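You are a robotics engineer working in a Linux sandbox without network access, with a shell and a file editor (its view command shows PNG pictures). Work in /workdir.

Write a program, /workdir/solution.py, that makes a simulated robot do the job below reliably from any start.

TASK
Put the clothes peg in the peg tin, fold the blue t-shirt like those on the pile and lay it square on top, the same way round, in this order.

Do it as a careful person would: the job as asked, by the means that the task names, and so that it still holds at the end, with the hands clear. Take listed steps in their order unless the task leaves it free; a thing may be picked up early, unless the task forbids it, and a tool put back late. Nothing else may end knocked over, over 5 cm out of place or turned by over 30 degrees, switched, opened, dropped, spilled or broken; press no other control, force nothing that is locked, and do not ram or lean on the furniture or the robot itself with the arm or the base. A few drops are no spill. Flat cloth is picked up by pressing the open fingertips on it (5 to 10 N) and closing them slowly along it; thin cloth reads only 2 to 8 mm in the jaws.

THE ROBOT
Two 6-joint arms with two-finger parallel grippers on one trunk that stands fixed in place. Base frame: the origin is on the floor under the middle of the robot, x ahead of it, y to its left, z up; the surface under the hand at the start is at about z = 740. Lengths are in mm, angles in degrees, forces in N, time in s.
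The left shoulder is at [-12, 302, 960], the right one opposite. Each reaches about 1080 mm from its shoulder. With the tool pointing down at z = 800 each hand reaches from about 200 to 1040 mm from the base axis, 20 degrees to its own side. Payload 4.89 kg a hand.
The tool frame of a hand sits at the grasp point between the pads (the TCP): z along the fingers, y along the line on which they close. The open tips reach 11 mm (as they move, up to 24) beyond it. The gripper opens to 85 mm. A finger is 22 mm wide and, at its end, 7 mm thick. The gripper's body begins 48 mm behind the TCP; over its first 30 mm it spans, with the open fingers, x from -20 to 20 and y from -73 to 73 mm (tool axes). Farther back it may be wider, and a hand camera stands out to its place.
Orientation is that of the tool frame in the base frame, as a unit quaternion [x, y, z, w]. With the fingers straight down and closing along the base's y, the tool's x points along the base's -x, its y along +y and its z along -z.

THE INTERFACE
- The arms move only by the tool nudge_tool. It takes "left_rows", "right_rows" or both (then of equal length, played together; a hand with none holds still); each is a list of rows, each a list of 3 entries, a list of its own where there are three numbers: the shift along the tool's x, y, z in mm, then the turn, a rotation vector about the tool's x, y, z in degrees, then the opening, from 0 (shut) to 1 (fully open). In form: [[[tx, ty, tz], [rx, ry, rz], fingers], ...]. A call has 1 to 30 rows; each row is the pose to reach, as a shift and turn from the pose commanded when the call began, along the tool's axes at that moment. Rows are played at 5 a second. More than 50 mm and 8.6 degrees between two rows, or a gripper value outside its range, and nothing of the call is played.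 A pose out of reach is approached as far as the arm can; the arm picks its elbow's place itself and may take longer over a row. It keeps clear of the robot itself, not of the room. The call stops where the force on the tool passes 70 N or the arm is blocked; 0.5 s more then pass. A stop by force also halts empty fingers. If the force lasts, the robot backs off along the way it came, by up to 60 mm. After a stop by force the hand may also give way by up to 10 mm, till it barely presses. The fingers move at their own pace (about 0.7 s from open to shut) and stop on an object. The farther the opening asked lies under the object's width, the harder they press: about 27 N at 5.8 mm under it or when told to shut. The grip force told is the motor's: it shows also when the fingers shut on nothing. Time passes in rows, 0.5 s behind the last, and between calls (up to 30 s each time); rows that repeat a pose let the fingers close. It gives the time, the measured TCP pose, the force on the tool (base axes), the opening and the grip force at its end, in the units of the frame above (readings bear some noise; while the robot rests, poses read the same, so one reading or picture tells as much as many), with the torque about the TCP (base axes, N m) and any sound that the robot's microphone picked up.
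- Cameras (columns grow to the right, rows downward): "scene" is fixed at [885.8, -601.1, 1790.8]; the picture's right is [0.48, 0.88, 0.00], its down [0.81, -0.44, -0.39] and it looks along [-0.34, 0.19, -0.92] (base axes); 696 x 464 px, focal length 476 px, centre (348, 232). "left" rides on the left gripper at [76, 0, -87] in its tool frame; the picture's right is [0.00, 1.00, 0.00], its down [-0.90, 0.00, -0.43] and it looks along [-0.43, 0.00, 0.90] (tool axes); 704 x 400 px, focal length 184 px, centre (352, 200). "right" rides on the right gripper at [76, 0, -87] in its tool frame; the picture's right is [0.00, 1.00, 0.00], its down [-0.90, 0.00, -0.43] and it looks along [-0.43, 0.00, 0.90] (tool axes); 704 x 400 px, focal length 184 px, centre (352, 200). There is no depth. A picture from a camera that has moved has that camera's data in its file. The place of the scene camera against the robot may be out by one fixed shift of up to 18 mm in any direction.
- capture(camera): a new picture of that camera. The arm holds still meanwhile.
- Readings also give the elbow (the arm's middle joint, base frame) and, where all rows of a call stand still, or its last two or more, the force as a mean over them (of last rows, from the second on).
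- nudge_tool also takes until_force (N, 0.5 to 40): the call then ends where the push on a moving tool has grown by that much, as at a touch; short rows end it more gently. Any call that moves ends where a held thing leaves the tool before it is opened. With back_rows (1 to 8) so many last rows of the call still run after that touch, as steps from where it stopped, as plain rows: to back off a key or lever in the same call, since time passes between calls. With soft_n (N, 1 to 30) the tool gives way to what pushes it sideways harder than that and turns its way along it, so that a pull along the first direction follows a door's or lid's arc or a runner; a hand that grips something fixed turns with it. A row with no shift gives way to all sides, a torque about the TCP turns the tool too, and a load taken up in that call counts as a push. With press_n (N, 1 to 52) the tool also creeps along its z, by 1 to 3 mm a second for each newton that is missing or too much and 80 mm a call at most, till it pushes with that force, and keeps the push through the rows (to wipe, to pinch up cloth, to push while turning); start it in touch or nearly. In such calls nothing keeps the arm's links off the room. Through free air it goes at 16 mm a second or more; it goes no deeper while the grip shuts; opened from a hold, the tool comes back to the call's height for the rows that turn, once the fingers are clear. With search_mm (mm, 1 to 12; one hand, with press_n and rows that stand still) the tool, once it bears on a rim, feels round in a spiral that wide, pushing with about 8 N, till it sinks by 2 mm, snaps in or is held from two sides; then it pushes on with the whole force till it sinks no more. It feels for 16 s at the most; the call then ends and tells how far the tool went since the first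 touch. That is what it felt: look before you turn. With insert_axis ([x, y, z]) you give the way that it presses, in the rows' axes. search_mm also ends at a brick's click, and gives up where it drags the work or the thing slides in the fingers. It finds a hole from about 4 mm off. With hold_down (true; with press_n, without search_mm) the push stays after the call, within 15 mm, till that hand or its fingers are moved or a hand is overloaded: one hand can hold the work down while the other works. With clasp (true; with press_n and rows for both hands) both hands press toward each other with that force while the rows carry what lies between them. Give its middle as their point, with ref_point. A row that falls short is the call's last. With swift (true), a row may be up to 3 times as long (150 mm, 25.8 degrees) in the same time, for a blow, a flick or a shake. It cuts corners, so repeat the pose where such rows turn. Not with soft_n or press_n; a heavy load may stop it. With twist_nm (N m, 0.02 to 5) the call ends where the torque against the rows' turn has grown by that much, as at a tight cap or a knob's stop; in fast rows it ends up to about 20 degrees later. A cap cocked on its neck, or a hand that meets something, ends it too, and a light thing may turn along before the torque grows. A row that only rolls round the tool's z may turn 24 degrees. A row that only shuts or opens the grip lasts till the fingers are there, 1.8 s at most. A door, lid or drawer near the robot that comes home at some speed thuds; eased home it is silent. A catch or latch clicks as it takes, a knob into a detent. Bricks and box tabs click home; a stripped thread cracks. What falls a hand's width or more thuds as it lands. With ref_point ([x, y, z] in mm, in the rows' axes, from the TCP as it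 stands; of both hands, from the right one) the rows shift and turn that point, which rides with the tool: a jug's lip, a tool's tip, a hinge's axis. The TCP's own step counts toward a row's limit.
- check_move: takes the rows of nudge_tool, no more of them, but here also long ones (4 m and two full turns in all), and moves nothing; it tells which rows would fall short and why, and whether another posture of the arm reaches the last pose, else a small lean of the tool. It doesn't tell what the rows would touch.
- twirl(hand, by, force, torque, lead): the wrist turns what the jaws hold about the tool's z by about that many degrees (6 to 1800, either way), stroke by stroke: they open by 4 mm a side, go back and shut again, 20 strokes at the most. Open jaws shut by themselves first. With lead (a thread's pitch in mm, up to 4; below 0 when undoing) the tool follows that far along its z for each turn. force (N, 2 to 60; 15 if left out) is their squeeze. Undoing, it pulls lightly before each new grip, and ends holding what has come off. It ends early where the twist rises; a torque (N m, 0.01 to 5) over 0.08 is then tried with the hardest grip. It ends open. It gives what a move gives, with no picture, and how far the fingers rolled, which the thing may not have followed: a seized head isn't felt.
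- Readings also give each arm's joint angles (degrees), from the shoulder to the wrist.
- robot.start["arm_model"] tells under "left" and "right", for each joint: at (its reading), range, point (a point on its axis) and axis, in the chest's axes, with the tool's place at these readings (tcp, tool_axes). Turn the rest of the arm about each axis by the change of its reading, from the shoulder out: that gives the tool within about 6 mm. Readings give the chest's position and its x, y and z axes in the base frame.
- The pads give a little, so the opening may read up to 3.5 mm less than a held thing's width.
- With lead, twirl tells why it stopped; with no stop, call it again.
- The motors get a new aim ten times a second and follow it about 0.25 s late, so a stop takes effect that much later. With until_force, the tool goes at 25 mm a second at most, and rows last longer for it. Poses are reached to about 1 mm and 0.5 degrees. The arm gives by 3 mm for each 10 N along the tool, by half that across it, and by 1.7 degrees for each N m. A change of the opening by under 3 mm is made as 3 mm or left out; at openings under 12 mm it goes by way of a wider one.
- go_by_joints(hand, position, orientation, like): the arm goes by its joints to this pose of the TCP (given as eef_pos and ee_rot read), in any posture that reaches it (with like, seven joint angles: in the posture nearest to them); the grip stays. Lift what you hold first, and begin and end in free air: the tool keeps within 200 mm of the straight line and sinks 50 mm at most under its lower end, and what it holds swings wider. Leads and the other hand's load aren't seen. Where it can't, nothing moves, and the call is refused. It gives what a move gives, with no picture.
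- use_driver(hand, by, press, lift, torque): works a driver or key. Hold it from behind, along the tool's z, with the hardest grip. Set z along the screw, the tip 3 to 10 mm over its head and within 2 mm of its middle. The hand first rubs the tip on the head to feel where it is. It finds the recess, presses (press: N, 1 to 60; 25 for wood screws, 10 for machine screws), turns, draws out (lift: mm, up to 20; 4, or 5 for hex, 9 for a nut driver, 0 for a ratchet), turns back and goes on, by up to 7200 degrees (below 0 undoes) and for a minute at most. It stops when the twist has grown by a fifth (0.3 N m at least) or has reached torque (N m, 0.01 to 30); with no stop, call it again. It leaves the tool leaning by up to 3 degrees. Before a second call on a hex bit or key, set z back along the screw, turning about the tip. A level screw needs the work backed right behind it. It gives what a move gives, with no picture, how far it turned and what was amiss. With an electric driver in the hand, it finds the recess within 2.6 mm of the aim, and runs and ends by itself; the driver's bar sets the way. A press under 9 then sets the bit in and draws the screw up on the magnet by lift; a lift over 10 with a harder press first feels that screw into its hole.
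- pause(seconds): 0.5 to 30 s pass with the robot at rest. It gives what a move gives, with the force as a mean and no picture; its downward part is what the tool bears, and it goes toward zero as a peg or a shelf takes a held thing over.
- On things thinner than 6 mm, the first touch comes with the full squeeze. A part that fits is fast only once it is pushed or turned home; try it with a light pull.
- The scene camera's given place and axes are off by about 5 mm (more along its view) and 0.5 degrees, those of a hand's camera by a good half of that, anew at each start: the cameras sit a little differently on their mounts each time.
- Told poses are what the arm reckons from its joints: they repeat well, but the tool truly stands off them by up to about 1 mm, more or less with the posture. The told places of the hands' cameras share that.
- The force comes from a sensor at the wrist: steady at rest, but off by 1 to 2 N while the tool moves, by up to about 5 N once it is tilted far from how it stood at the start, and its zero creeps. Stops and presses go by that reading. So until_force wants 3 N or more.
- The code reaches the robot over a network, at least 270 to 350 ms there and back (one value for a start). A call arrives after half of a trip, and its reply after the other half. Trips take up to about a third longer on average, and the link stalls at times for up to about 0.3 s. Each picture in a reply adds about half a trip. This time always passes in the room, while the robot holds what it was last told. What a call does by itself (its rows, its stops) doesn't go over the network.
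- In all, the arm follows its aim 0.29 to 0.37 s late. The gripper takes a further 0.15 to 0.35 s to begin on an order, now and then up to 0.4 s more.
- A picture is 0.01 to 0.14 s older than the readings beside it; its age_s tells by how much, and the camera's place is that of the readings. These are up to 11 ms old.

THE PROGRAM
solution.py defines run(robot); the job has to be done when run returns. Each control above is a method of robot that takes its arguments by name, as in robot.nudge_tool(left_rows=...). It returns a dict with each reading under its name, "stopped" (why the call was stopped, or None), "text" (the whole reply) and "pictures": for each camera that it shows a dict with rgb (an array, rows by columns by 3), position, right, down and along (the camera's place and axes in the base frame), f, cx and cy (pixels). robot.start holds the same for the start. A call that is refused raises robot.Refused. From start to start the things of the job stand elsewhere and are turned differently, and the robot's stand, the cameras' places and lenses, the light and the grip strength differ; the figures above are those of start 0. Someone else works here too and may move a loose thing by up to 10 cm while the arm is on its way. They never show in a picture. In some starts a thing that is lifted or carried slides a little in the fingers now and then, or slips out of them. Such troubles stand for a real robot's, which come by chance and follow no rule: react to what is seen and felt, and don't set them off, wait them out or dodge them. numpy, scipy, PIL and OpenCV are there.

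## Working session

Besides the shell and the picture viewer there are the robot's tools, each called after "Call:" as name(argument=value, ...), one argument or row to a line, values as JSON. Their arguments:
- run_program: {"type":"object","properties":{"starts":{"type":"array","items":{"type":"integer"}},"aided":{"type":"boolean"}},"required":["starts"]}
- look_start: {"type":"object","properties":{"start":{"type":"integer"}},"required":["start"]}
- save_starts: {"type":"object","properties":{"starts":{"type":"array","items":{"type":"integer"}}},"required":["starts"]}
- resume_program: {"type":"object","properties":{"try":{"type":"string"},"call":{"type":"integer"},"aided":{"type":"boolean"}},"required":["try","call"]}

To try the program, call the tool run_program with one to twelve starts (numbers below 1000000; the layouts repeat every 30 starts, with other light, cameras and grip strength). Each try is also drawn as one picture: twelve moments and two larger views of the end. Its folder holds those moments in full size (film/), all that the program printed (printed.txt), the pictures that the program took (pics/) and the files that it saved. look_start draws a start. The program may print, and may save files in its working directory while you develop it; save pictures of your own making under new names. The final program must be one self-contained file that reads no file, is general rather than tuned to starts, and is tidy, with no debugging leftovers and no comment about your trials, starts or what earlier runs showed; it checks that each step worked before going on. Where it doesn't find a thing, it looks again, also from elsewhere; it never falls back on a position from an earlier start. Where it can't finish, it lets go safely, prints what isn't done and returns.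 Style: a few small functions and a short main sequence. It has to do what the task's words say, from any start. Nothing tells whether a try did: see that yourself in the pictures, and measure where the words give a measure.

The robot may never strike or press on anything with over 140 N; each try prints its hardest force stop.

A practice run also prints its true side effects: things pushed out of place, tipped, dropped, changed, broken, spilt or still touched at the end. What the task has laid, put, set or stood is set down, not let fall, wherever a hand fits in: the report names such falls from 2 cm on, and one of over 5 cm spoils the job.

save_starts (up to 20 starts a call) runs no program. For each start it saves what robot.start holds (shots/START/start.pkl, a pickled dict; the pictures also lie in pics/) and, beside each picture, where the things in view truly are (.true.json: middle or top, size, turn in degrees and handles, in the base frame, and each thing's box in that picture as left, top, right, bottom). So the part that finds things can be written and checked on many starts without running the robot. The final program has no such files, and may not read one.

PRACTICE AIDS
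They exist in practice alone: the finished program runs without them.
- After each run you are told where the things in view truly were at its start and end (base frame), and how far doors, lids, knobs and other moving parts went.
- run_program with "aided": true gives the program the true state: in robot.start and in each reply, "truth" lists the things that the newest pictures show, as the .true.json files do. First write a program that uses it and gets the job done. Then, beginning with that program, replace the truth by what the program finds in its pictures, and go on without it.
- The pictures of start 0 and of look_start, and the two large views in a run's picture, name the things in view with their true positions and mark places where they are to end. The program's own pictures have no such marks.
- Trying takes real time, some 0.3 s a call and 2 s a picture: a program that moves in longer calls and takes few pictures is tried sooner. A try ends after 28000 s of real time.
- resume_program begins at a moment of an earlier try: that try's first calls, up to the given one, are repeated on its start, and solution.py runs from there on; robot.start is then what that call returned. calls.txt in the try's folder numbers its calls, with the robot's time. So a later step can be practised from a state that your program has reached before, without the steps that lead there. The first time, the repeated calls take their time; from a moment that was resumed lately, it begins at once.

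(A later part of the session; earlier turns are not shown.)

```bash
cd /workdir && ls && wc -l src/* && cat src/1_head.py src/2_see.py
```

```text
dev
pics
runs
shots
solution.py
src
start0
   65 src/1_head.py
  141 src/2_see.py
  185 src/3_move.py
  331 src/4_task.py
   34 src/9_dev.py
  756 total
"""Puts the clothes peg in its tin, then folds the blue t-shirt and lays it on the pile.

The shirt is spread out in the air, folded on the table and set down with both hands. The left
arm cannot reach the pile, so the pile is slid within its reach and then back to its place.

Lengths are in mm and angles in degrees, in the base frame. A pose is (x, y, z, yaw, lean x,
lean y): at yaw 0 the jaws close along y, and the lean tilts the fingers from straight down.
"""
import cv2
import numpy as np
from scipy.spatial.transform import Rotation

TABLE = 740.0
SIDEBOARD = np.array([(590, 58, 902), (750, 110, 1120)])  # top corners of it and of its things
HANDS = ("left", "right")
SIDE = {"left": 1, "right": -1}
SHOULDER = {"left": np.array([60.0, 420.0, 960.0]), "right": np.array([60.0, -420.0, 960.0])}
YAW_RANGE = {"left": (-150, 100), "right": (-110, 125)}
REACH = 800  # from shoulder to wrist
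PARK = (420, 130, 1130, 0, 0, 0)
OVERVIEW = (620, -280, 1213, 0, 0, 0)

CELL = 2.0
GRID = np.stack(np.meshgrid(np.arange(300, 1000, CELL), np.arange(-1000, 80, CELL), indexing="ij"), -1)
FINGER_ROW = 228  # below this row a hand camera sees its own fingers

# Half of the flat shirt, as (across from its middle, down from its neck points).
NECK, SLEEVE, HEM = (54, 0), (243, 135), (151, 428)
HALF_SHIRT = np.array([(0, 13), NECK, (141, 55), SLEEVE, (190, 195), (150, 190), HEM])
FOLDED_WIDTH, FOLDED_LENGTH, PILE_HEIGHT = 186, 224, 42
HEM_WIDTH = 164  # the hidden half is folded narrower
HULL_TO_MIDDLE = 79  # from the printed boat to the middle of a folded shirt


class Setback(Exception):
    """A step did not go as planned."""


def require(condition, complaint):
    if not condition:
        raise Setback(complaint)


def length(vector):
    return float(np.linalg.norm(vector))


def unit(vector):
    return np.asarray(vector, float) / (length(vector) + 1e-9)


def heading(vector):
    return float(np.degrees(np.arctan2(vector[1], vector[0])))


def along(degrees):
    return np.array([np.cos(np.radians(degrees)), np.sin(np.radians(degrees))])


def left_of(vector):
    return np.array([-vector[1], vector[0]])


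def wrap(degrees, period=360):
    return (degrees + period / 2) % period - period / 2


# ---------------------------------------------------------------------------------- seeing

def plan_view(picture, height):
    """The red, green and blue of a picture at the GRID's points on a level plane."""
    rays = np.dstack([GRID, np.full(GRID.shape[:2], height)]) - picture["position"]
    scale = picture["f"] / np.maximum(rays @ picture["along"], 1)
    columns = picture["cx"] - 0.5 + scale * (rays @ picture["right"])
    rows = picture["cy"] - 0.5 + scale * (rays @ picture["down"])
    rgb = np.asarray(picture["rgb"], np.float32)[:FINGER_ROW]
    plan = cv2.remap(rgb, columns.astype(np.float32), rows.astype(np.float32), cv2.INTER_LINEAR)
    return cv2.GaussianBlur(plan, (0, 0), 1).transpose(2, 0, 1)


def blobs(mask, least=100):
    """The mask's connected patches of at least that area, largest first, their holes filled."""
    borders = cv2.findContours(mask.astype(np.uint8), cv2.RETR_EXTERNAL, cv2.CHAIN_APPROX_SIMPLE)[0]
    borders = [b for b in borders if cv2.contourArea(b) * CELL**2 >= least]
    return [cv2.fillPoly(np.zeros(mask.shape, np.uint8), [b], 1) > 0
            for b in sorted(borders, key=cv2.contourArea, reverse=True)]


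def colours(picture, height):
    """Masks of what is navy, yellow and red on the blue table."""
    red, green, blue = plan_view(picture, height)
    bluish = (blue - red > 0.2 * (blue + 8)) & (blue > 22)
    require(bluish.sum() > 1000, "the table is not in view")
    table = cv2.fillConvexPoly(np.zeros(red.shape, np.uint8),
                               cv2.convexHull(cv2.findNonZero(blobs(bluish)[0].astype(np.uint8))), 1) > 0
    hue = (green - red) / np.maximum(blue - red, 1)
    navy = bluish & (hue < 0.62 * np.percentile(hue[bluish], 70))
    navy = cv2.morphologyEx(navy.astype(np.uint8), cv2.MORPH_OPEN, np.ones((3, 3))) > 0
    return {"navy": navy & table,
            "yellow": table & (green > 1.12 * blue + 4) & (red > 1.05 * blue) & (green > 0.66 * red),
            "red": table & (red > 1.4 * green + 4) & (red > 1.15 * blue)}


def long_axis(points):
    """The direction in which points spread most, with their length and width."""
    spreads, directions = np.linalg.eigh(np.cov(points.T))
    return directions[:, 1], *np.sqrt(12 * spreads[::-1])


def distance(points, others):
    return np.linalg.norm(points[::3, None] - others[None, ::3], axis=2).min()


def find_boats(picture, height):
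    """The printed boats in view, each as the middle of its hull and the way to its collar."""
    masks = colours(picture, height)
    boats = []
    for hull in (GRID[b] for b in blobs(masks["yellow"], 600)):
        for sail in (GRID[b] for b in blobs(masks["red"], 500)):
            keel, size, _ = long_axis(hull)
            up = left_of(keel) * np.sign(left_of(keel) @ (sail.mean(0) - hull.mean(0)))
            if size > 70 and 25 < length(sail.mean(0) - hull.mean(0)) < 60:
                boats.append((hull.mean(0), up))
    return boats


def find_pegs(picture, height=TABLE + 14):
    """Yellow things of a peg's size that are no print on a shirt, as (middle, heading)."""
    masks = colours(picture, height)
    prints = [hull for hull, _ in find_boats(picture, height)]
    shirt = np.any(blobs(masks["navy"], 8000) + [np.zeros_like(masks["navy"])], axis=0)
    pegs = []
    for blob in blobs(cv2.morphologyEx(masks["yellow"].astype(np.uint8), cv2.MORPH_CLOSE, np.ones((5, 5))), 300):
        points = GRID[blob]
        axis, size, width = long_axis(points)
        if 45 < size < 90 and width < 36 and shirt[blob].mean() < 0.5:
            ends = np.percentile(points @ axis, (1, 99))
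            middle = points.mean(0) + axis * (ends.mean() - points.mean(0) @ axis)
            if all(length(middle - hull) > 30 for hull in prints):
                pegs.append((middle, heading(axis)))
    return pegs


def find_tin(picture):
    """The middle of the round red tin's rim, or None."""
    for blob in blobs(colours(picture, TABLE + 50)["red"], 4000):
        middle, radius = cv2.minEnclosingCircle(GRID[blob].astype(np.float32))
        if 40 < radius < 90:
            return np.array(middle)
    return None


def find_shirt(picture, height=TABLE + 4):
    """The mask of the navy shirt, or None."""
    return next(iter(blobs(colours(picture, height)["navy"], 8000)), None)


def corner(points, direction, near=None, within=60):
    """The point that lies farthest in a direction, of those near a place if one is given."""
    if near is not None:
        points = points[np.linalg.norm(points - near, axis=1) < within]
    require(len(points), "the shirt's outline is not where it should be")
    return points[np.argmax(points @ direction)]


def inside_corner(points, tip, depth=18):
    """Where to pinch a corner of the cloth, and the heading of the ridge to raise there."""
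    inward = unit(points[np.linalg.norm(points - tip, axis=1) < 45].mean(0) - tip)
    return tip + depth * inward, heading(inward)


class Shirt:
    """The shirt's pattern fitted to its outline; cloth turned over at the near edge is left out."""

    def __init__(self, mask):
        self.points = GRID[mask]
        spread = self.points - self.points.mean(0)
        self.outward = min((along(a) for a in range(145, 216)), key=lambda n: (spread @ n).max())
        self.near_edge = np.percentile(self.points @ self.outward, 99.5)
        weights = np.where(mask, 1, -1 * (GRID @ self.outward < self.near_edge - 10))
        weights = np.pad(weights[::2, ::2], 120).astype(np.float32)
        pattern = np.vstack([HALF_SHIRT, HALF_SHIRT[::-1] * (-1, 1)]) - (0, 210)
        best = 0
        for angle in range(0, 360, 3):
            down = along(angle)
            cells = pattern @ np.array([left_of(down), down]) / (2 * CELL) + 70
            stamp = cv2.fillPoly(np.zeros((141, 141), np.float32), [np.int32(cells[:, ::-1].round())], 1)
            _, score, _, place = cv2.minMaxLoc(cv2.matchTemplate(weights, stamp, cv2.TM_CCORR))
            if score > best:
                best, self.down = score, down
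                self.origin = GRID[0, 0] + (np.array(place[::-1]) - 50) * 2 * CELL - 210 * down
        self.match = best / mask[::2, ::2].sum()
        self.openness = mask.sum() * CELL**2 / cv2.contourArea(np.float32(pattern))
        self.across = left_of(self.down) * (1 if left_of(self.down) @ self.outward < 0 else -1)

    def place(self, spot, side=1):
        return self.origin + side * spot[0] * self.across + spot[1] * self.down

    def hem(self, side=1):
        return corner(self.points, side * self.across + self.down, self.place(HEM, side), 80)

    def sleeve(self, side=1):
        return corner(self.points, side * self.across - 0.35 * self.down, self.place(SLEEVE, side), 130)

    def neck(self, side=1):
        return corner(self.points, 0.15 * side * self.across - self.down, self.place(NECK, side), 45)
```

```bash
cd /workdir && cat src/3_move.py
```

```text
# ---------------------------------------------------------------------------------- moving

def rotation(pose):
    lean = Rotation.from_rotvec([pose[5], -pose[4], 0], degrees=True)
    return lean * Rotation.from_euler("z", pose[3], degrees=True) * Rotation.from_quat([0, 1, 0, 0])


def arm_shape(hand, pose):
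    """Balls (x, y, z, radius) that cover an arm, and its stretch from shoulder to wrist."""
    camera_side, closing, axis = rotation(pose).as_matrix().T
    tcp = np.asarray(pose[:3], float)
    wrist3 = tcp - 242 * axis
    out = (wrist3 - SHOULDER[hand])[:2]
    ahead = along(heading(out) + SIDE[hand] * np.degrees(np.arcsin(min(1, 127 / length(out)))))
    across = np.append(left_of(ahead), 0)
    wrist2 = wrist3 - 100 * unit(np.cross(axis, across))
    wrist1 = wrist2 + 127 * SIDE[hand] * across
    stretch = length(wrist1 - SHOULDER[hand])
    rise = np.arcsin((wrist1 - SHOULDER[hand])[2] / stretch)
    rise += np.arccos(min(1, (stretch**2 + 425**2 - 392**2) / (2 * 425 * stretch)))
    elbow = SHOULDER[hand] + 425 * np.append(np.cos(rise) * ahead, np.sin(rise))
    chain = [(*tcp, 22), (*(tcp - 70 * axis), 38), (*(tcp - 140 * axis), 45),
             (*(tcp - 262 * axis), 55), (*wrist2, 60), (*wrist1, 55), (*elbow, 60)]
    links = [np.linspace(a, b, 5) for a, b in zip(chain, chain[1:])]
    knuckles = [(*(tcp + side * 45 * closing - 62 * axis), 24) for side in (-1, 1)]
    return np.vstack(links + knuckles + [(*(tcp + 76 * camera_side - 92 * axis), 32)]), stretch


def gap_between(balls, others):
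    apart = np.linalg.norm(balls[:, None, :3] - others[None, :, :3], axis=2)
    return (apart - balls[:, None, 3] - others[None, :, 3]).min()


def gap_to_sideboard(balls):
    outside = np.maximum((SIDEBOARD[:, None] - balls[:, :3]) * (1, 1, -1), 0)
    return (np.linalg.norm(outside, axis=2) - balls[:, 3]).min()


def reaching(hand, pose):
    """The pose, leaning away from its shoulder as far as the arm needs to get there."""
    pose = np.array(pose, float)
    while arm_shape(hand, pose)[1] > REACH - 15 and length(pose[4:]) < 55:
        pose[4:] += 2 * unit(pose[:2] - SHOULDER[hand][:2])
    return pose


def raised(pose, by):
    return np.asarray(pose, float) + [0, 0, by, 0, 0, 0]


class Arms:
    """Both arms, moved by poses in the base frame."""

    def __init__(self, robot):
        self.robot = robot
        self.state = robot.start
        self.opening = {hand: 1 for hand in HANDS}

    def pose(self, hand):
        turn = Rotation.from_quat(self.state[hand + "_ee_rot"])
        axis = turn.apply([0, 0, 1])
        lean = unit(axis[:2]) * np.degrees(np.arccos(np.clip(-axis[2], -1, 1)))
        upright = Rotation.from_rotvec([lean[1], -lean[0], 0], degrees=True).inv() * turn
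        return np.array([*self.state[hand + "_eef_pos"], heading(upright.apply([-1, 0, 0])), *lean])

    def line(self):
        """The level line from the right hand to the left."""
        return self.pose("left")[:2] - self.pose("right")[:2]

    def holds(self, hand, least=1.5):
        return self.opening[hand] == 0 and self.state[hand + "_finger_gap"] > least

    def look(self, hand="right"):
        return self.robot.capture(camera=hand)["pictures"][hand]

    def play(self, paths, **options):
        """Plays equally long lists of (pose, opening); a stop that was not asked for is a setback."""
        for first in range(0, max(map(len, paths.values())), 30):
            rows = {}
            for hand, path in paths.items():
                now = self.pose(hand)
                back = rotation(now).inv()
                rows[hand + "_rows"] = [[back.apply(pose[:3] - now[:3]).tolist(),
                                         (back * rotation(pose)).as_rotvec(degrees=True).tolist(),
                                         float(opening)] for pose, opening in path[first:first + 30]]
            self.state = self.robot.nudge_tool(**rows, **options)
            self.opening.update({hand: rows[hand + "_rows"][-1][2] for hand in paths})
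            if "as much as was asked" in (self.state["stopped"] or ""):
                return
            require(not self.state["stopped"], self.state["stopped"])
            for hand, path in paths.items():
                short = length((self.pose(hand) - path[:first + 30][-1][0])[:3])
                require(short < 15 or "press_n" in options, f"the {hand} hand fell short")

    def move(self, ways, step=45, opening=None, **options):
        """Moves hands together through equally long lists of poses, by `step` mm a row at most."""
        ways = {hand: np.vstack([self.pose(hand), way]) for hand, way in ways.items()}
        legs = np.diff(list(ways.values()), axis=1)
        counts = np.maximum(np.linalg.norm(legs[..., :3], axis=2) / step,
                            np.linalg.norm(legs[..., 3:], axis=2) / 7.5).max(0).astype(int) + 1
        self.play({hand: [(pose, self.opening[hand] if opening is None else opening)
                          for a, b, count in zip(way, way[1:], counts)
                          for pose in np.linspace(a, b, count + 1)[1:]]
                   for hand, way in ways.items()}, **options)

    def jaws(self, hands, *openings, **options):
        self.play({hand: [(self.pose(hand), o) for o in openings] for hand in hands}, **options)


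def pinch_choices(hand, spot, ridge, ground, turn):
    """Reachable (cost, pose, balls) for a pinch that raises a ridge along about that heading."""
    low, high = YAW_RANGE[hand]
    choices = []
    for off in (0, -20, 20, -45, 45, 90):
        for yaw in wrap(ridge + off, 180) + np.array([-180, 0, 180]):
            for lean in (0, -12, 12, -22, 22, -34, 34) if low <= yaw <= high else ():
                pose = np.array([*spot, ground + 26 + abs(lean) / 8, yaw, *(lean * along(yaw))])
                balls, stretch = arm_shape(hand, pose)
                if max(stretch, arm_shape(hand, raised(pose, 60))[1]) < REACH and gap_to_sideboard(balls) > 15:
                    overturn = max(0, low - yaw - turn, yaw + turn - high)
                    choices.append((3 * abs(off) + abs(lean) + overturn + abs(yaw) / 20, pose, balls))
    return choices


def plan_pinches(arms, spots, ridge, ground=TABLE, turn=0):
    """The best poses for pinching at {hand: spot} with the arms clear of each other."""
    choices = [pinch_choices(hand, spots[hand], ridge, ground, turn) if hand in spots
               else [(0, None, arm_shape(hand, arms.pose(hand))[0])] for hand in HANDS]
    pairs = sorted(((a, b) for a in choices[0] for b in choices[1]), key=lambda p: p[0][0] + p[1][0])
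    pair = next((p for p in pairs if gap_between(p[0][2], p[1][2]) > 35), None)
    require(pair, "the cloth is out of reach")
    return {hand: choice[1] for hand, choice in zip(HANDS, pair) if hand in spots}


def pinch(arms, spots, ridge=None, opening=0.45, **plan):
    """Pinches up the cloth at {hand: spot}; with two hands the ridge runs from one to the other."""
    ridge = heading(spots["left"] - spots["right"]) if ridge is None else ridge
    poses = plan_pinches(arms, spots, ridge, **plan)
    arms.move({h: [reaching(h, raised(p, 170)), raised(p, 50), p] for h, p in poses.items()},
              step=np.array([45, 45, 20]), opening=opening)
    arms.jaws(poses, opening, opening / 2, 0, 0, press_n=7)
    for hand in poses:
        require(arms.holds(hand), f"the {hand} hand caught no cloth")


def let_go(arms, hands=HANDS, opening=0.4):
    arms.jaws(hands, opening)
    arms.move({h: [reaching(h, raised(arms.pose(h), by)) for by in (40, 170)] for h in hands},
              step=np.array([20, 45]))


def carry(arms, way, width, **options):
    """Takes both hands, `width` apart, through (x, y, z, heading of their line) for their middle."""
    ways = {}
    for hand in HANDS:
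        ways[hand] = []
        for x, y, z, angle in way:
            yaw = np.clip(arms.pose(hand)[3] + wrap(angle - heading(arms.line())), *YAW_RANGE[hand])
            outward = SIDE[hand] * along(angle)
            lean = -outward * max(0, 300 - width) / 8
            ways[hand].append(reaching(hand, (*((x, y) + outward * width / 2), z, yaw, *lean)))
    arms.move(ways, **options)


def overview(arms):
    arms.move({"left": [PARK], "right": [OVERVIEW]}, opening=1)
    return arms.look()


def look_down_on(arms, spot, height):
    """A picture from the right hand's camera, straight above a spot."""
    arms.move({"right": [(spot[0] + 76, spot[1], height, 0, 0, 0)]})
    return arms.look()


def search(arms, find, name):
    """What `find` sees from above the table or, failing that, from other places."""
    found = find(overview(arms))
    for spot in ((500, -600), (700, -150), (700, -750), (450, -150)):
        if found is None:
            found = find(look_down_on(arms, spot, 1150))
    require(found is not None, f"the {name} is not to be seen")
    return found
```

```bash
cd /workdir && cat src/4_task.py src/9_dev.py; cat dev/build.sh dev/mock.py dev/v.sh
```

```text
# ---------------------------------------------------------------------------------- the peg

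def nearest(things, spot, name):
    require(things, f"the {name} is not where it was")
    return min(things, key=lambda thing: length(thing[0] - spot))


def grasp_peg(arms, spot, angle):
    """Homes in on the peg until two looks agree, and grips it across its middle."""
    for _ in range(5):
        yaw = wrap(angle, 180)
        arms.move({"right": [(*spot, TABLE + 140, yaw, 0, 0)]}, opening=0.55)
        aim, (spot, angle) = spot, nearest(find_pegs(arms.look()), spot, "peg")
        if length(spot - aim) < 4 and abs(wrap(angle - yaw, 180)) < 8:
            arms.move({"right": [(*spot, TABLE + 27, yaw, 0, 0)]}, step=25)
            arms.jaws(["right"], 0)
            break
    require(arms.holds("right", 8), "the peg was missed")


def put_peg_in_tin(arms):
    tin = search(arms, find_tin, "tin")
    pegs = find_pegs(look_down_on(arms, tin, TABLE + 250))
    if any(length(spot - tin) < 45 for spot, _ in pegs):
        return True
    spot, angle = search(arms, lambda picture: next(iter(find_pegs(picture)), None), "peg")
    heap = find_shirt(arms.look())
    lane = max(spot[0], 700 if heap is None else GRID[heap][:, 0].max() + 90)
    grasp_peg(arms, spot, angle)
    held = arms.pose("right")
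    arms.move({"right": [raised(held, 40), (lane, held[1], TABLE + 70, held[3], 0, 0),
                         (lane, tin[1] + 170, TABLE + 70, 0, 0, 0), (lane, tin[1] + 150, TABLE + 170, 0, 0, 0)]}, step=35)
    tin = find_tin(look_down_on(arms, tin, TABLE + 170))
    require(tin is not None, "the tin is not where it was")
    require(arms.holds("right", 8), "the peg slipped")
    arms.move({"right": [(*tin, TABLE + 130, 0, 0, 0), (*tin, TABLE + 45, 0, 0, 0)]}, step=25)
    arms.move({"right": [(*tin, TABLE + 30, 0, 0, 0)]}, step=3, until_force=4)
    let_go(arms, ["right"])
    return any(length(spot - tin) < 45 for spot, _ in find_pegs(look_down_on(arms, tin, TABLE + 250)))


# ---------------------------------------------------------------------------------- the shirt

def spread(arms, middle, angle, hang):
    """Lifts the shirt in both hands, pulls it taut and draws it down onto the table toward the robot."""
    x, y = middle
    top = TABLE + hang + 70
    start, width = (arms.pose("left") + arms.pose("right")) / 2, length(arms.line())
    turn = wrap(angle - heading(arms.line()))
    carry(arms, [(*start[:2], start[2] + 110, angle - turn),
                 ((start[0] + 620) / 2, (start[1] + y) / 2, top - 120, angle - turn / 2),
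                 (620, y, top, angle)], width - 10)
    carry(arms, [(620, y, top, angle)], 570, step=8, until_force=3)
    far = min(x + hang + 50, 840)
    carry(arms, [(far, y, top, angle), (far - 10, y, top - 70, angle), (x + 70, y, TABLE + 65, angle),
                 (x, y, TABLE + 33, angle)], length(arms.line()) - 16, step=np.array([35, 30, 35, 25]))
    let_go(arms)


def shake_out(arms, shirt):
    """Hangs the shirt from its farthest tip, takes the end that trails and spreads it between the two."""
    points, middle = shirt.points, shirt.points.mean(0)
    spot, ridge = inside_corner(points, points[np.linalg.norm(points - middle, axis=1).argmax()])
    pinch(arms, {"right": spot}, ridge, opening=0.6)
    held = arms.pose("right")
    way = [(560, -140, 1300), (560, -100, 1270), (560, -560, 820)]
    arms.move({"right": [raised(held, 120)] + [reaching("right", (*p, held[3], 0, 0)) for p in way],
               "left": [PARK] * 3 + [(560, -100, 1100, 0, 0, 0)]})
    tail = find_shirt(arms.look("left"))
    require(tail is not None, "the shirt's end is not to be seen")
    spot, ridge = inside_corner(GRID[tail], corner(GRID[tail], along(90)))
    pinch(arms, {"left": spot}, ridge, opening=0.6)
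    spread(arms, (430, -260), 90, hang=340)


def by_hand(first, second):
    """Two spots as {hand: spot}, the left hand taking the one more on its side."""
    return dict(zip(HANDS, sorted((first, second), key=lambda spot: -spot @ along(105))))


def spread_by_side(arms, shirt):
    """Spreads the shirt by a hem corner and the sleeve above it, which also turns it over."""
    hem, sleeve = (inside_corner(shirt.points, tip)[0] for tip in (shirt.hem(), shirt.sleeve()))
    require(200 < length(hem - sleeve) < 430, "no side of the shirt lies free")
    spots = by_hand(hem, sleeve)
    hem_side = 1 if spots["left"] is hem else -1
    angle = 90 - 16 * hem_side
    pinch(arms, spots, opening=0.55, turn=wrap(angle - heading(spots["left"] - spots["right"])))
    spread(arms, (420, -240 + 28 * hem_side), angle, hang=400)


def edge_point(points, start, direction):
    """Where a line from `start` leaves the cloth."""
    on_line = points[abs((points - start) @ left_of(direction)) < 4]
    return start + direction * ((corner(on_line, direction) - start) @ direction)


def fold_first_side(arms, shirt):
    """Lifts the face-up shirt along a fold line and lays it face down: the flap falls onto its back."""
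    collar = (shirt.neck(1) + shirt.neck(-1)) / 2
    hem_corner = shirt.hem()
    hem = edge_point(shirt.points, hem_corner - (HEM[0] - HEM_WIDTH / 2) * shirt.across, shirt.down)
    shoulder = edge_point(shirt.points, collar + (FOLDED_WIDTH / 2 + 5) * shirt.across, -shirt.down)
    inward = unit(hem - shoulder)
    pinch(arms, by_hand(hem - 14 * inward, shoulder + 16 * inward), opening=0.5)
    spread(arms, (450, -232 + 12 * np.sign(shirt.down[1])), 90, hang=330)


def turn_over(arms, targets, heights, rise):
    """Carries both pinches over the cloth to their targets, low enough for the fold not to run on."""
    ways = {}
    for hand in HANDS:
        start = arms.pose(hand)
        end = np.array([*targets[hand], heights[hand], *start[3:]])
        apex = rise * length(end[:2] - start[:2])
        ways[hand] = [reaching(hand, raised(start + part * (end - start), lift * apex))
                      for part, lift in ((0.1, 0.45), (0.4, 1), (0.9, 0.1), (1, 0))]
    arms.move(ways, step=22)
    let_go(arms)


def mirrored(spot, start, end):
    normal = left_of(unit(end - start))
    return spot - 2 * normal * ((spot - start) @ normal)


def fold_second_side(arms, shirt):
    """Folds the far side of the face-down shirt in, so that the collar lies in the middle."""
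    inward = -shirt.outward
    down = left_of(inward) * np.sign(left_of(inward) @ shirt.down)
    collar, hem, sleeve = (shirt.neck(1) + shirt.neck(-1)) / 2, shirt.hem(), shirt.sleeve()
    to_collar, to_hem = (shirt.near_edge + spot @ inward for spot in (collar, hem))
    report("first side", to_collar, to_hem, (hem - collar) @ down, shirt.match, shirt.openness)
    require(shirt.match > 0.87 and abs(to_collar - FOLDED_WIDTH / 2) < 16 and 205 < to_hem < 270
            and (hem - collar) @ down > 395, "the first side is not folded straight")
    fold = (collar + inward * (FOLDED_WIDTH - to_collar / 2 - FOLDED_WIDTH / 4), hem + inward * (HEM_WIDTH - 6 - to_hem))
    hem, sleeve = hem - 14 * (inward + down), inside_corner(shirt.points, sleeve, 17)[0]
    spots = by_hand(hem, sleeve)
    pinch(arms, spots, heading(down), opening=0.4)
    turn_over(arms, {h: mirrored(spots[h], *fold) + 6 * down * (spots[h] is hem) for h in HANDS},
              {h: TABLE + (33 if spots[h] is hem else 40) for h in HANDS}, rise=0.28)
    return down


def outline(mask, down):
    """A folded shirt's axis from collar to hem, the collar end of that axis, and its length."""
    require(mask is not None, "the shirt is not to be seen")
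    points = GRID[mask]
    for _ in range(2):
        depth, offset = points @ down, points @ left_of(down)
        rows = np.arange(depth.min() + 50, depth.max() - 20, 6)
        edges = np.array([np.percentile(offset[abs(depth - row) < 3], (0, 100)) for row in rows])
        slope, middle = np.polyfit(rows - depth.min(), edges.mean(1), 1)
        top, down = depth.min() * down + middle * left_of(down), unit(down + slope * left_of(down))
    return down, top, np.ptp(depth), edges - edges.mean()


def end_spots(points, down, inset):
    """Where to pinch the two corners of a folded shirt's lower end."""
    spots = []
    for across in (left_of(down), -left_of(down)):
        end = points[points @ down > (points @ down).max() - 45]
        side = corner(end, across)
        spots.append(edge_point(points, side - 21 * across, down) - inset * down)
    return spots


def fold_in_half(arms, down):
    """Lays the hem up onto the shoulders."""
    mask = find_shirt(overview(arms), TABLE + 9)
    down, top, size, edges = outline(mask, down)
    widths = np.ptp(edges, axis=1)
    report("strip", size, widths[::8], heading(down))
    require(size > 395 and widths.max() < FOLDED_WIDTH + 22 and widths[:25].min() > FOLDED_WIDTH - 28,
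            "the sides are not folded straight")
    spots = dict(zip(HANDS, sorted(end_spots(GRID[mask], down, 13), key=lambda spot: spot[0])))
    pinch(arms, spots)
    crease = top + FOLDED_LENGTH * down
    turn_over(arms, {h: mirrored(spots[h], crease, crease + left_of(down)) for h in HANDS},
              {h: TABLE + 48 for h in HANDS}, rise=0.36)
    return down


def pinch_packet(arms, down, turn=0):
    """Checks the folded shirt and takes it by the two ends of its last fold."""
    mask = find_shirt(overview(arms), TABLE + 16)
    down, top, size, edges = outline(mask, down)
    report("packet", size, np.ptp(edges, axis=1)[::4], heading(down))
    require(abs(size - FOLDED_LENGTH) < 22 and np.ptp(edges) < FOLDED_WIDTH + 30, "the last fold is not square")
    pinch(arms, dict(zip(HANDS, end_spots(GRID[mask], down, 8))), ground=TABLE + 5, turn=turn)
    return down


def make_room(arms, down):
    """Draws the folded shirt to the left end of the table."""
    down = pinch_packet(arms, down)
    start = (arms.pose("left") + arms.pose("right")) / 2
    carry(arms, [(*start[:2], start[2] + 12, 180), (500, -50, start[2] + 8, 180), (500, -45, start[2] + 4, 180)],
          length(arms.line()), step=20)
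    let_go(arms)
    return along(90)


# ---------------------------------------------------------------------------------- the pile

def find_pile(picture):
    """The middle of the pile and the way to its collar, from the print on its top shirt."""
    boats = find_boats(picture, TABLE + PILE_HEIGHT)
    if not boats:
        return None
    hull, up = min(boats, key=lambda boat: boat[0][1])
    return hull + HULL_TO_MIDDLE * up, up


def measure_pile(arms, near):
    pile = find_pile(look_down_on(arms, near - (40, 0), TABLE + 300))
    require(pile is not None, "the pile is not where it was")
    return pile


def slide_pile(arms, start, end, up):
    """Pushes the pile sideways with both open fingertips against its lowest shirt."""
    push = left_of(up) * np.sign(left_of(up) @ (end - start))

    def behind(middle, back, height):
        return (*(middle - (FOLDED_WIDTH / 2 + 13 + back) * push), TABLE + height, heading(push), *(15 * push))

    arms.move({"right": [behind(start, 40, 220), behind(start, 40, 70), behind(start, 40, 21), behind(end, 0, 21)]},
              step=np.array([45, 40, 15, 14]), opening=1)
    arms.move({"right": [behind(end, 30, 23), behind(end, 30, 220)]}, step=np.array([15, 40]))


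def lay_on_pile(arms, down, pile, up):
    """Hangs the folded shirt from its last fold and draws it over the pile, front up."""
    angle = heading(up) + 90
    down = pinch_packet(arms, down, turn=wrap(heading(-up) - heading(-down)))
    start, width = (arms.pose("left") + arms.pose("right"))[:2] / 2, length(arms.line()) + 4
    turn = wrap(angle - heading(arms.line()))
    top = TABLE + PILE_HEIGHT + 24
    edge = pile - up * FOLDED_LENGTH / 2
    hung, beyond = start - 150 * down, edge + 265 * up
    carry(arms, [(*(start - 25 * down), TABLE + 90, angle - turn), (*hung, TABLE + 290, angle - turn),
                 (*((hung + beyond) / 2), top + 270, angle - turn / 2), (*beyond, top + 270, angle)], width, step=28)
    carry(arms, [(*beyond, top + 175, angle), (*(edge + 55 * up), top + 38, angle), (*(edge + 15 * up), top + 14, angle)],
          width, step=np.array([20, 22, 15]))
    let_go(arms)


def check_on_pile(arms, pile, up):
    arms.move({"left": [PARK]})
    picture = look_down_on(arms, pile, TABLE + 400)
    down, top, size, edges = outline(find_shirt(picture, TABLE + PILE_HEIGHT + 16), -up)
    off = top + down * size / 2 - pile
    report("laid", size, np.ptp(edges, axis=1)[::4], off @ up, off @ left_of(up), wrap(heading(-down) - heading(up)))


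def put_shirt_on_pile(arms, down):
    if down[1] > 0:
        down = make_room(arms, down)
    home, up = measure_pile(arms, search(arms, find_pile, "pile")[0])
    pile = np.array([min(home[0], 495), -440])
    slide_pile(arms, home, pile, up)
    pile, turned = measure_pile(arms, pile)
    lay_on_pile(arms, down, pile, turned)
    check_on_pile(arms, pile, turned)
    slide_pile(arms, pile, home, up)
    check_on_pile(arms, home, up)


def tend_shirt(arms, history):
    """One step of spreading the shirt or, once it lies flat and face up, all of the rest."""
    picture = overview(arms)
    shirt = Shirt(search(arms, find_shirt, "shirt") if find_shirt(picture) is None else find_shirt(picture))
    face_up = any(length(hull - shirt.place((0, 195))) < 50 for hull, _ in find_boats(picture, TABLE + 4))
    stuck = len(history) > 1 and max(history[-2:] + [shirt.openness]) < 0.8 and shirt.openness < history[-1] + 0.1
    history.append(shirt.openness)
    report("state", shirt.match, shirt.openness, face_up, stuck, heading(shirt.down))
    if shirt.openness < 0.38 or stuck:
        history.clear()
        shake_out(arms, shirt)
    elif not (face_up and shirt.openness > 0.82 and shirt.match > 0.87 and abs(shirt.down[1]) > 0.85):
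        spread_by_side(arms, shirt)
    else:
        fold_first_side(arms, shirt)
        down = fold_second_side(arms, Shirt(search(arms, find_shirt, "shirt")))
        put_shirt_on_pile(arms, fold_in_half(arms, down))
        return True
    return False


# ---------------------------------------------------------------------------------- the job

def set_down(arms):
    """Lowers whatever is still held onto the middle of the table and frees both hands."""
    lifted = [h for h in HANDS if arms.holds(h) and arms.pose(h)[2] > TABLE + 110][-1:]
    let_go(arms, [h for h in HANDS if h not in lifted], 0.6)
    for hand in lifted:
        if hand == "right":
            arms.move({"left": [PARK]})
        else:
            arms.move({"right": [(450, -650, 1130, 0, 0, 0)]})
        now = arms.pose(hand)
        arms.move({hand: [reaching(hand, (620, -150, now[2], now[3], 0, 0)), (500, -250, TABLE + 45, now[3], 0, 0)]}, step=30)
        let_go(arms, [hand], 0.6)


def persist(arms, step, tries):
    """Repeats a step until it has checked that it is done."""
    for _ in range(tries):
        try:
            if step():
                return True
        except (Setback, arms.robot.Refused) as trouble:
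            print("Setback:", trouble)
            try:
                set_down(arms)
            except (Setback, arms.robot.Refused):
                arms.jaws(HANDS, 1)
    return False


def run(robot):
    arms, history = Arms(robot), []
    if not persist(arms, lambda: put_peg_in_tin(arms), 5):
        print("Not done: the peg is not in the tin, and the t-shirt is not folded.")
    elif not persist(arms, lambda: tend_shirt(arms, history), 9):
        print("Not done: the t-shirt does not lie folded on the pile.")
    else:
        print("Done.")


# ---- dev hooks
import time as _time, builtins as _b
_log = open('log.txt', 'a')
def log(*a): _b.print(*a, file=_log, flush=True)
def print(*a): log('PRINT', *a); _b.print(*a)
def report(*a): log('R', *[x if isinstance(x, (str, bool)) else np.round(np.asarray(x, float), 2 if np.abs(x).max() < 1.5 else 0).tolist() for x in a])
class _Spy:
    def __init__(s, r):
        s.r = r; s.start = r.start; s.Refused = r.Refused; s.n = 0; s.t0 = _time.time(); s.truth = {t['name']: t for t in r.start.get('truth', [])}
    def nudge_tool(s, **k):
        import inspect
        r = s.r.nudge_tool(**k); s.n += 1; a = Arms(s); a.state = r
        who = '<'.join([f.function for f in inspect.stack(0)[1:] if f.function not in ('play', 'move', 'jaws', '<lambda>')][:2])
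        sh = [arm_shape(h, a.pose(h))[0] for h in HANDS]
        log(f"#{s.n} [{_time.time()-s.t0:.0f} t={r['t']:.0f}] {who}", *[f"{h[0]} {a.pose(h).round().astype(int).tolist()} F{np.round(r[h+'_force']).astype(int).tolist()} g{r[h+'_finger_gap']}/{r[h+'_gripper_force']:.0f}" for h in HANDS if h + '_rows' in k],
            f"gap{gap_between(*sh):.0f}/{min(map(gap_to_sideboard, sh)):.0f}", (r['stopped'] or '')[:90])
        return r
    def pause(s, **k):
        s.n += 1; return s.r.pause(**k)
    def capture(s, camera):
        r = s.r.capture(camera=camera); s.n += 1
        s.truth.update({t['name']: t for t in r.get('truth', [])}); t = s.truth.get('blue t-shirt')
        log(f'#{s.n} cap {camera}', *(([[round(x) for x in c] for c in t['own_corners']], t['neck'], t['lies_open'], t['top_z']) if t else ()))
        return r
_run = run
def run(robot):
    robot = _Spy(robot)
    if 'entry' in globals():
        arms = Arms(robot)
        arms.opening = {h: min(1, robot.start[h + '_finger_gap'] / 85) if robot.start[h + '_finger_gap'] > 20 else 0 for h in HANDS}
        entry(arms)
    else: _run(robot)
#!/bin/bash
cd /workdir; cat src/[1-4]_*.py src/9_dev.py $1 > solution.py
"""kinematic dry run: checks row limits, reach, hand distance. usage: mock.py start [file]"""
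import sys,os,pickle,json,runpy,numpy as np
sys.path.insert(0,'/workdir/dev')
from scipy.spatial.transform import Rotation as Rot
from base import stretch
class Refused(Exception): pass
class Mock:
    Refused=Refused
    def __init__(s,n,render=None):
        s.start=pickle.load(open(f'/workdir/shots/{n%30}/start.pkl','rb'))
        T={}
        for c in['scene','left','right']:
            for t in json.load(open(f'/workdir/shots/{n%30}/pics/000_{c}.true.json'))['things']: T[t['name']+str(t['centre'])]=t
        s.start['truth']=list(T.values());s.st=dict(s.start);s.t=0;s.render=render
    def nudge_tool(s,left_rows=None,right_rows=None,**kw):
        r=dict(s.st)
        if left_rows and right_rows: assert len(left_rows)==len(right_rows)
        for h,rows in(('left',left_rows),('right',right_rows)):
            if not rows: continue
            assert 1<=len(rows)<=30
            json.dumps(rows)
            P=np.array(r[h+'_eef_pos']);R=Rot.from_quat(r[h+'_ee_rot']);p0,r0=P,R;k=3 if kw.get('swift') else 1;worst=0
            if 'until_force' in kw: rows=rows[:max(1,len(rows)//3)]
            for t,rv,g in rows:
                p=P+R.apply(t);q=R*Rot.from_rotvec(rv,degrees=True)
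                d=r0.inv()*q;dv=d.as_rotvec(degrees=True)
                assert np.linalg.norm(p-p0)<=50*k and (np.degrees(d.magnitude())<=8.6*k or (np.hypot(*dv[:2])<0.5 and abs(dv[2])<=24)) and 0<=g<=1,(p-p0,dv,g)
                if stretch(h,p,q)>worst: worst=stretch(h,p,q);wp=p
                p0,r0=p,q
            if worst>812: print('REACH',h,wp.round(),round(worst))
            r[h+'_eef_pos']=p.round(1).tolist();r[h+'_ee_rot']=q.as_quat().tolist();r[h+'_finger_gap']=round(max(4,g*85),1);r[h+'_gripper_force']=25 if g==0 else 0
            n=len(rows)
        s.t+=n*0.2+0.8;r['t']=s.t;r['pictures']={};r["stopped"]="as much as was asked" if "until_force" in kw else None;s.st=r
        return r
    def pause(s,seconds): s.t+=seconds; s.st['t']=s.t; return s.st
    def capture(s,camera):
        s.t+=0.5
        return {'pictures':{camera:s.start['pictures'][camera]},'text':'','stopped':None,'truth':s.start['truth']}
if __name__=='__main__':
    n=int(sys.argv[1]);d=f'/tmp/mock_start{n}';os.makedirs(d,exist_ok=True);os.chdir(d);open('log.txt','w')
    m=Mock(n);runpy.run_path(sys.argv[2] if len(sys.argv)>2 else '/workdir/solution.py')['run'](m);print('time',round(m.t))
#!/bin/bash
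# v.sh run : montage of hand-camera overviews (top view) and scene crops
cd /workdir; cat runs/$1*/log.txt | cut -c1-${W:-170}; ls runs/$1*/pics | grep png | tr '\n' ' '
```

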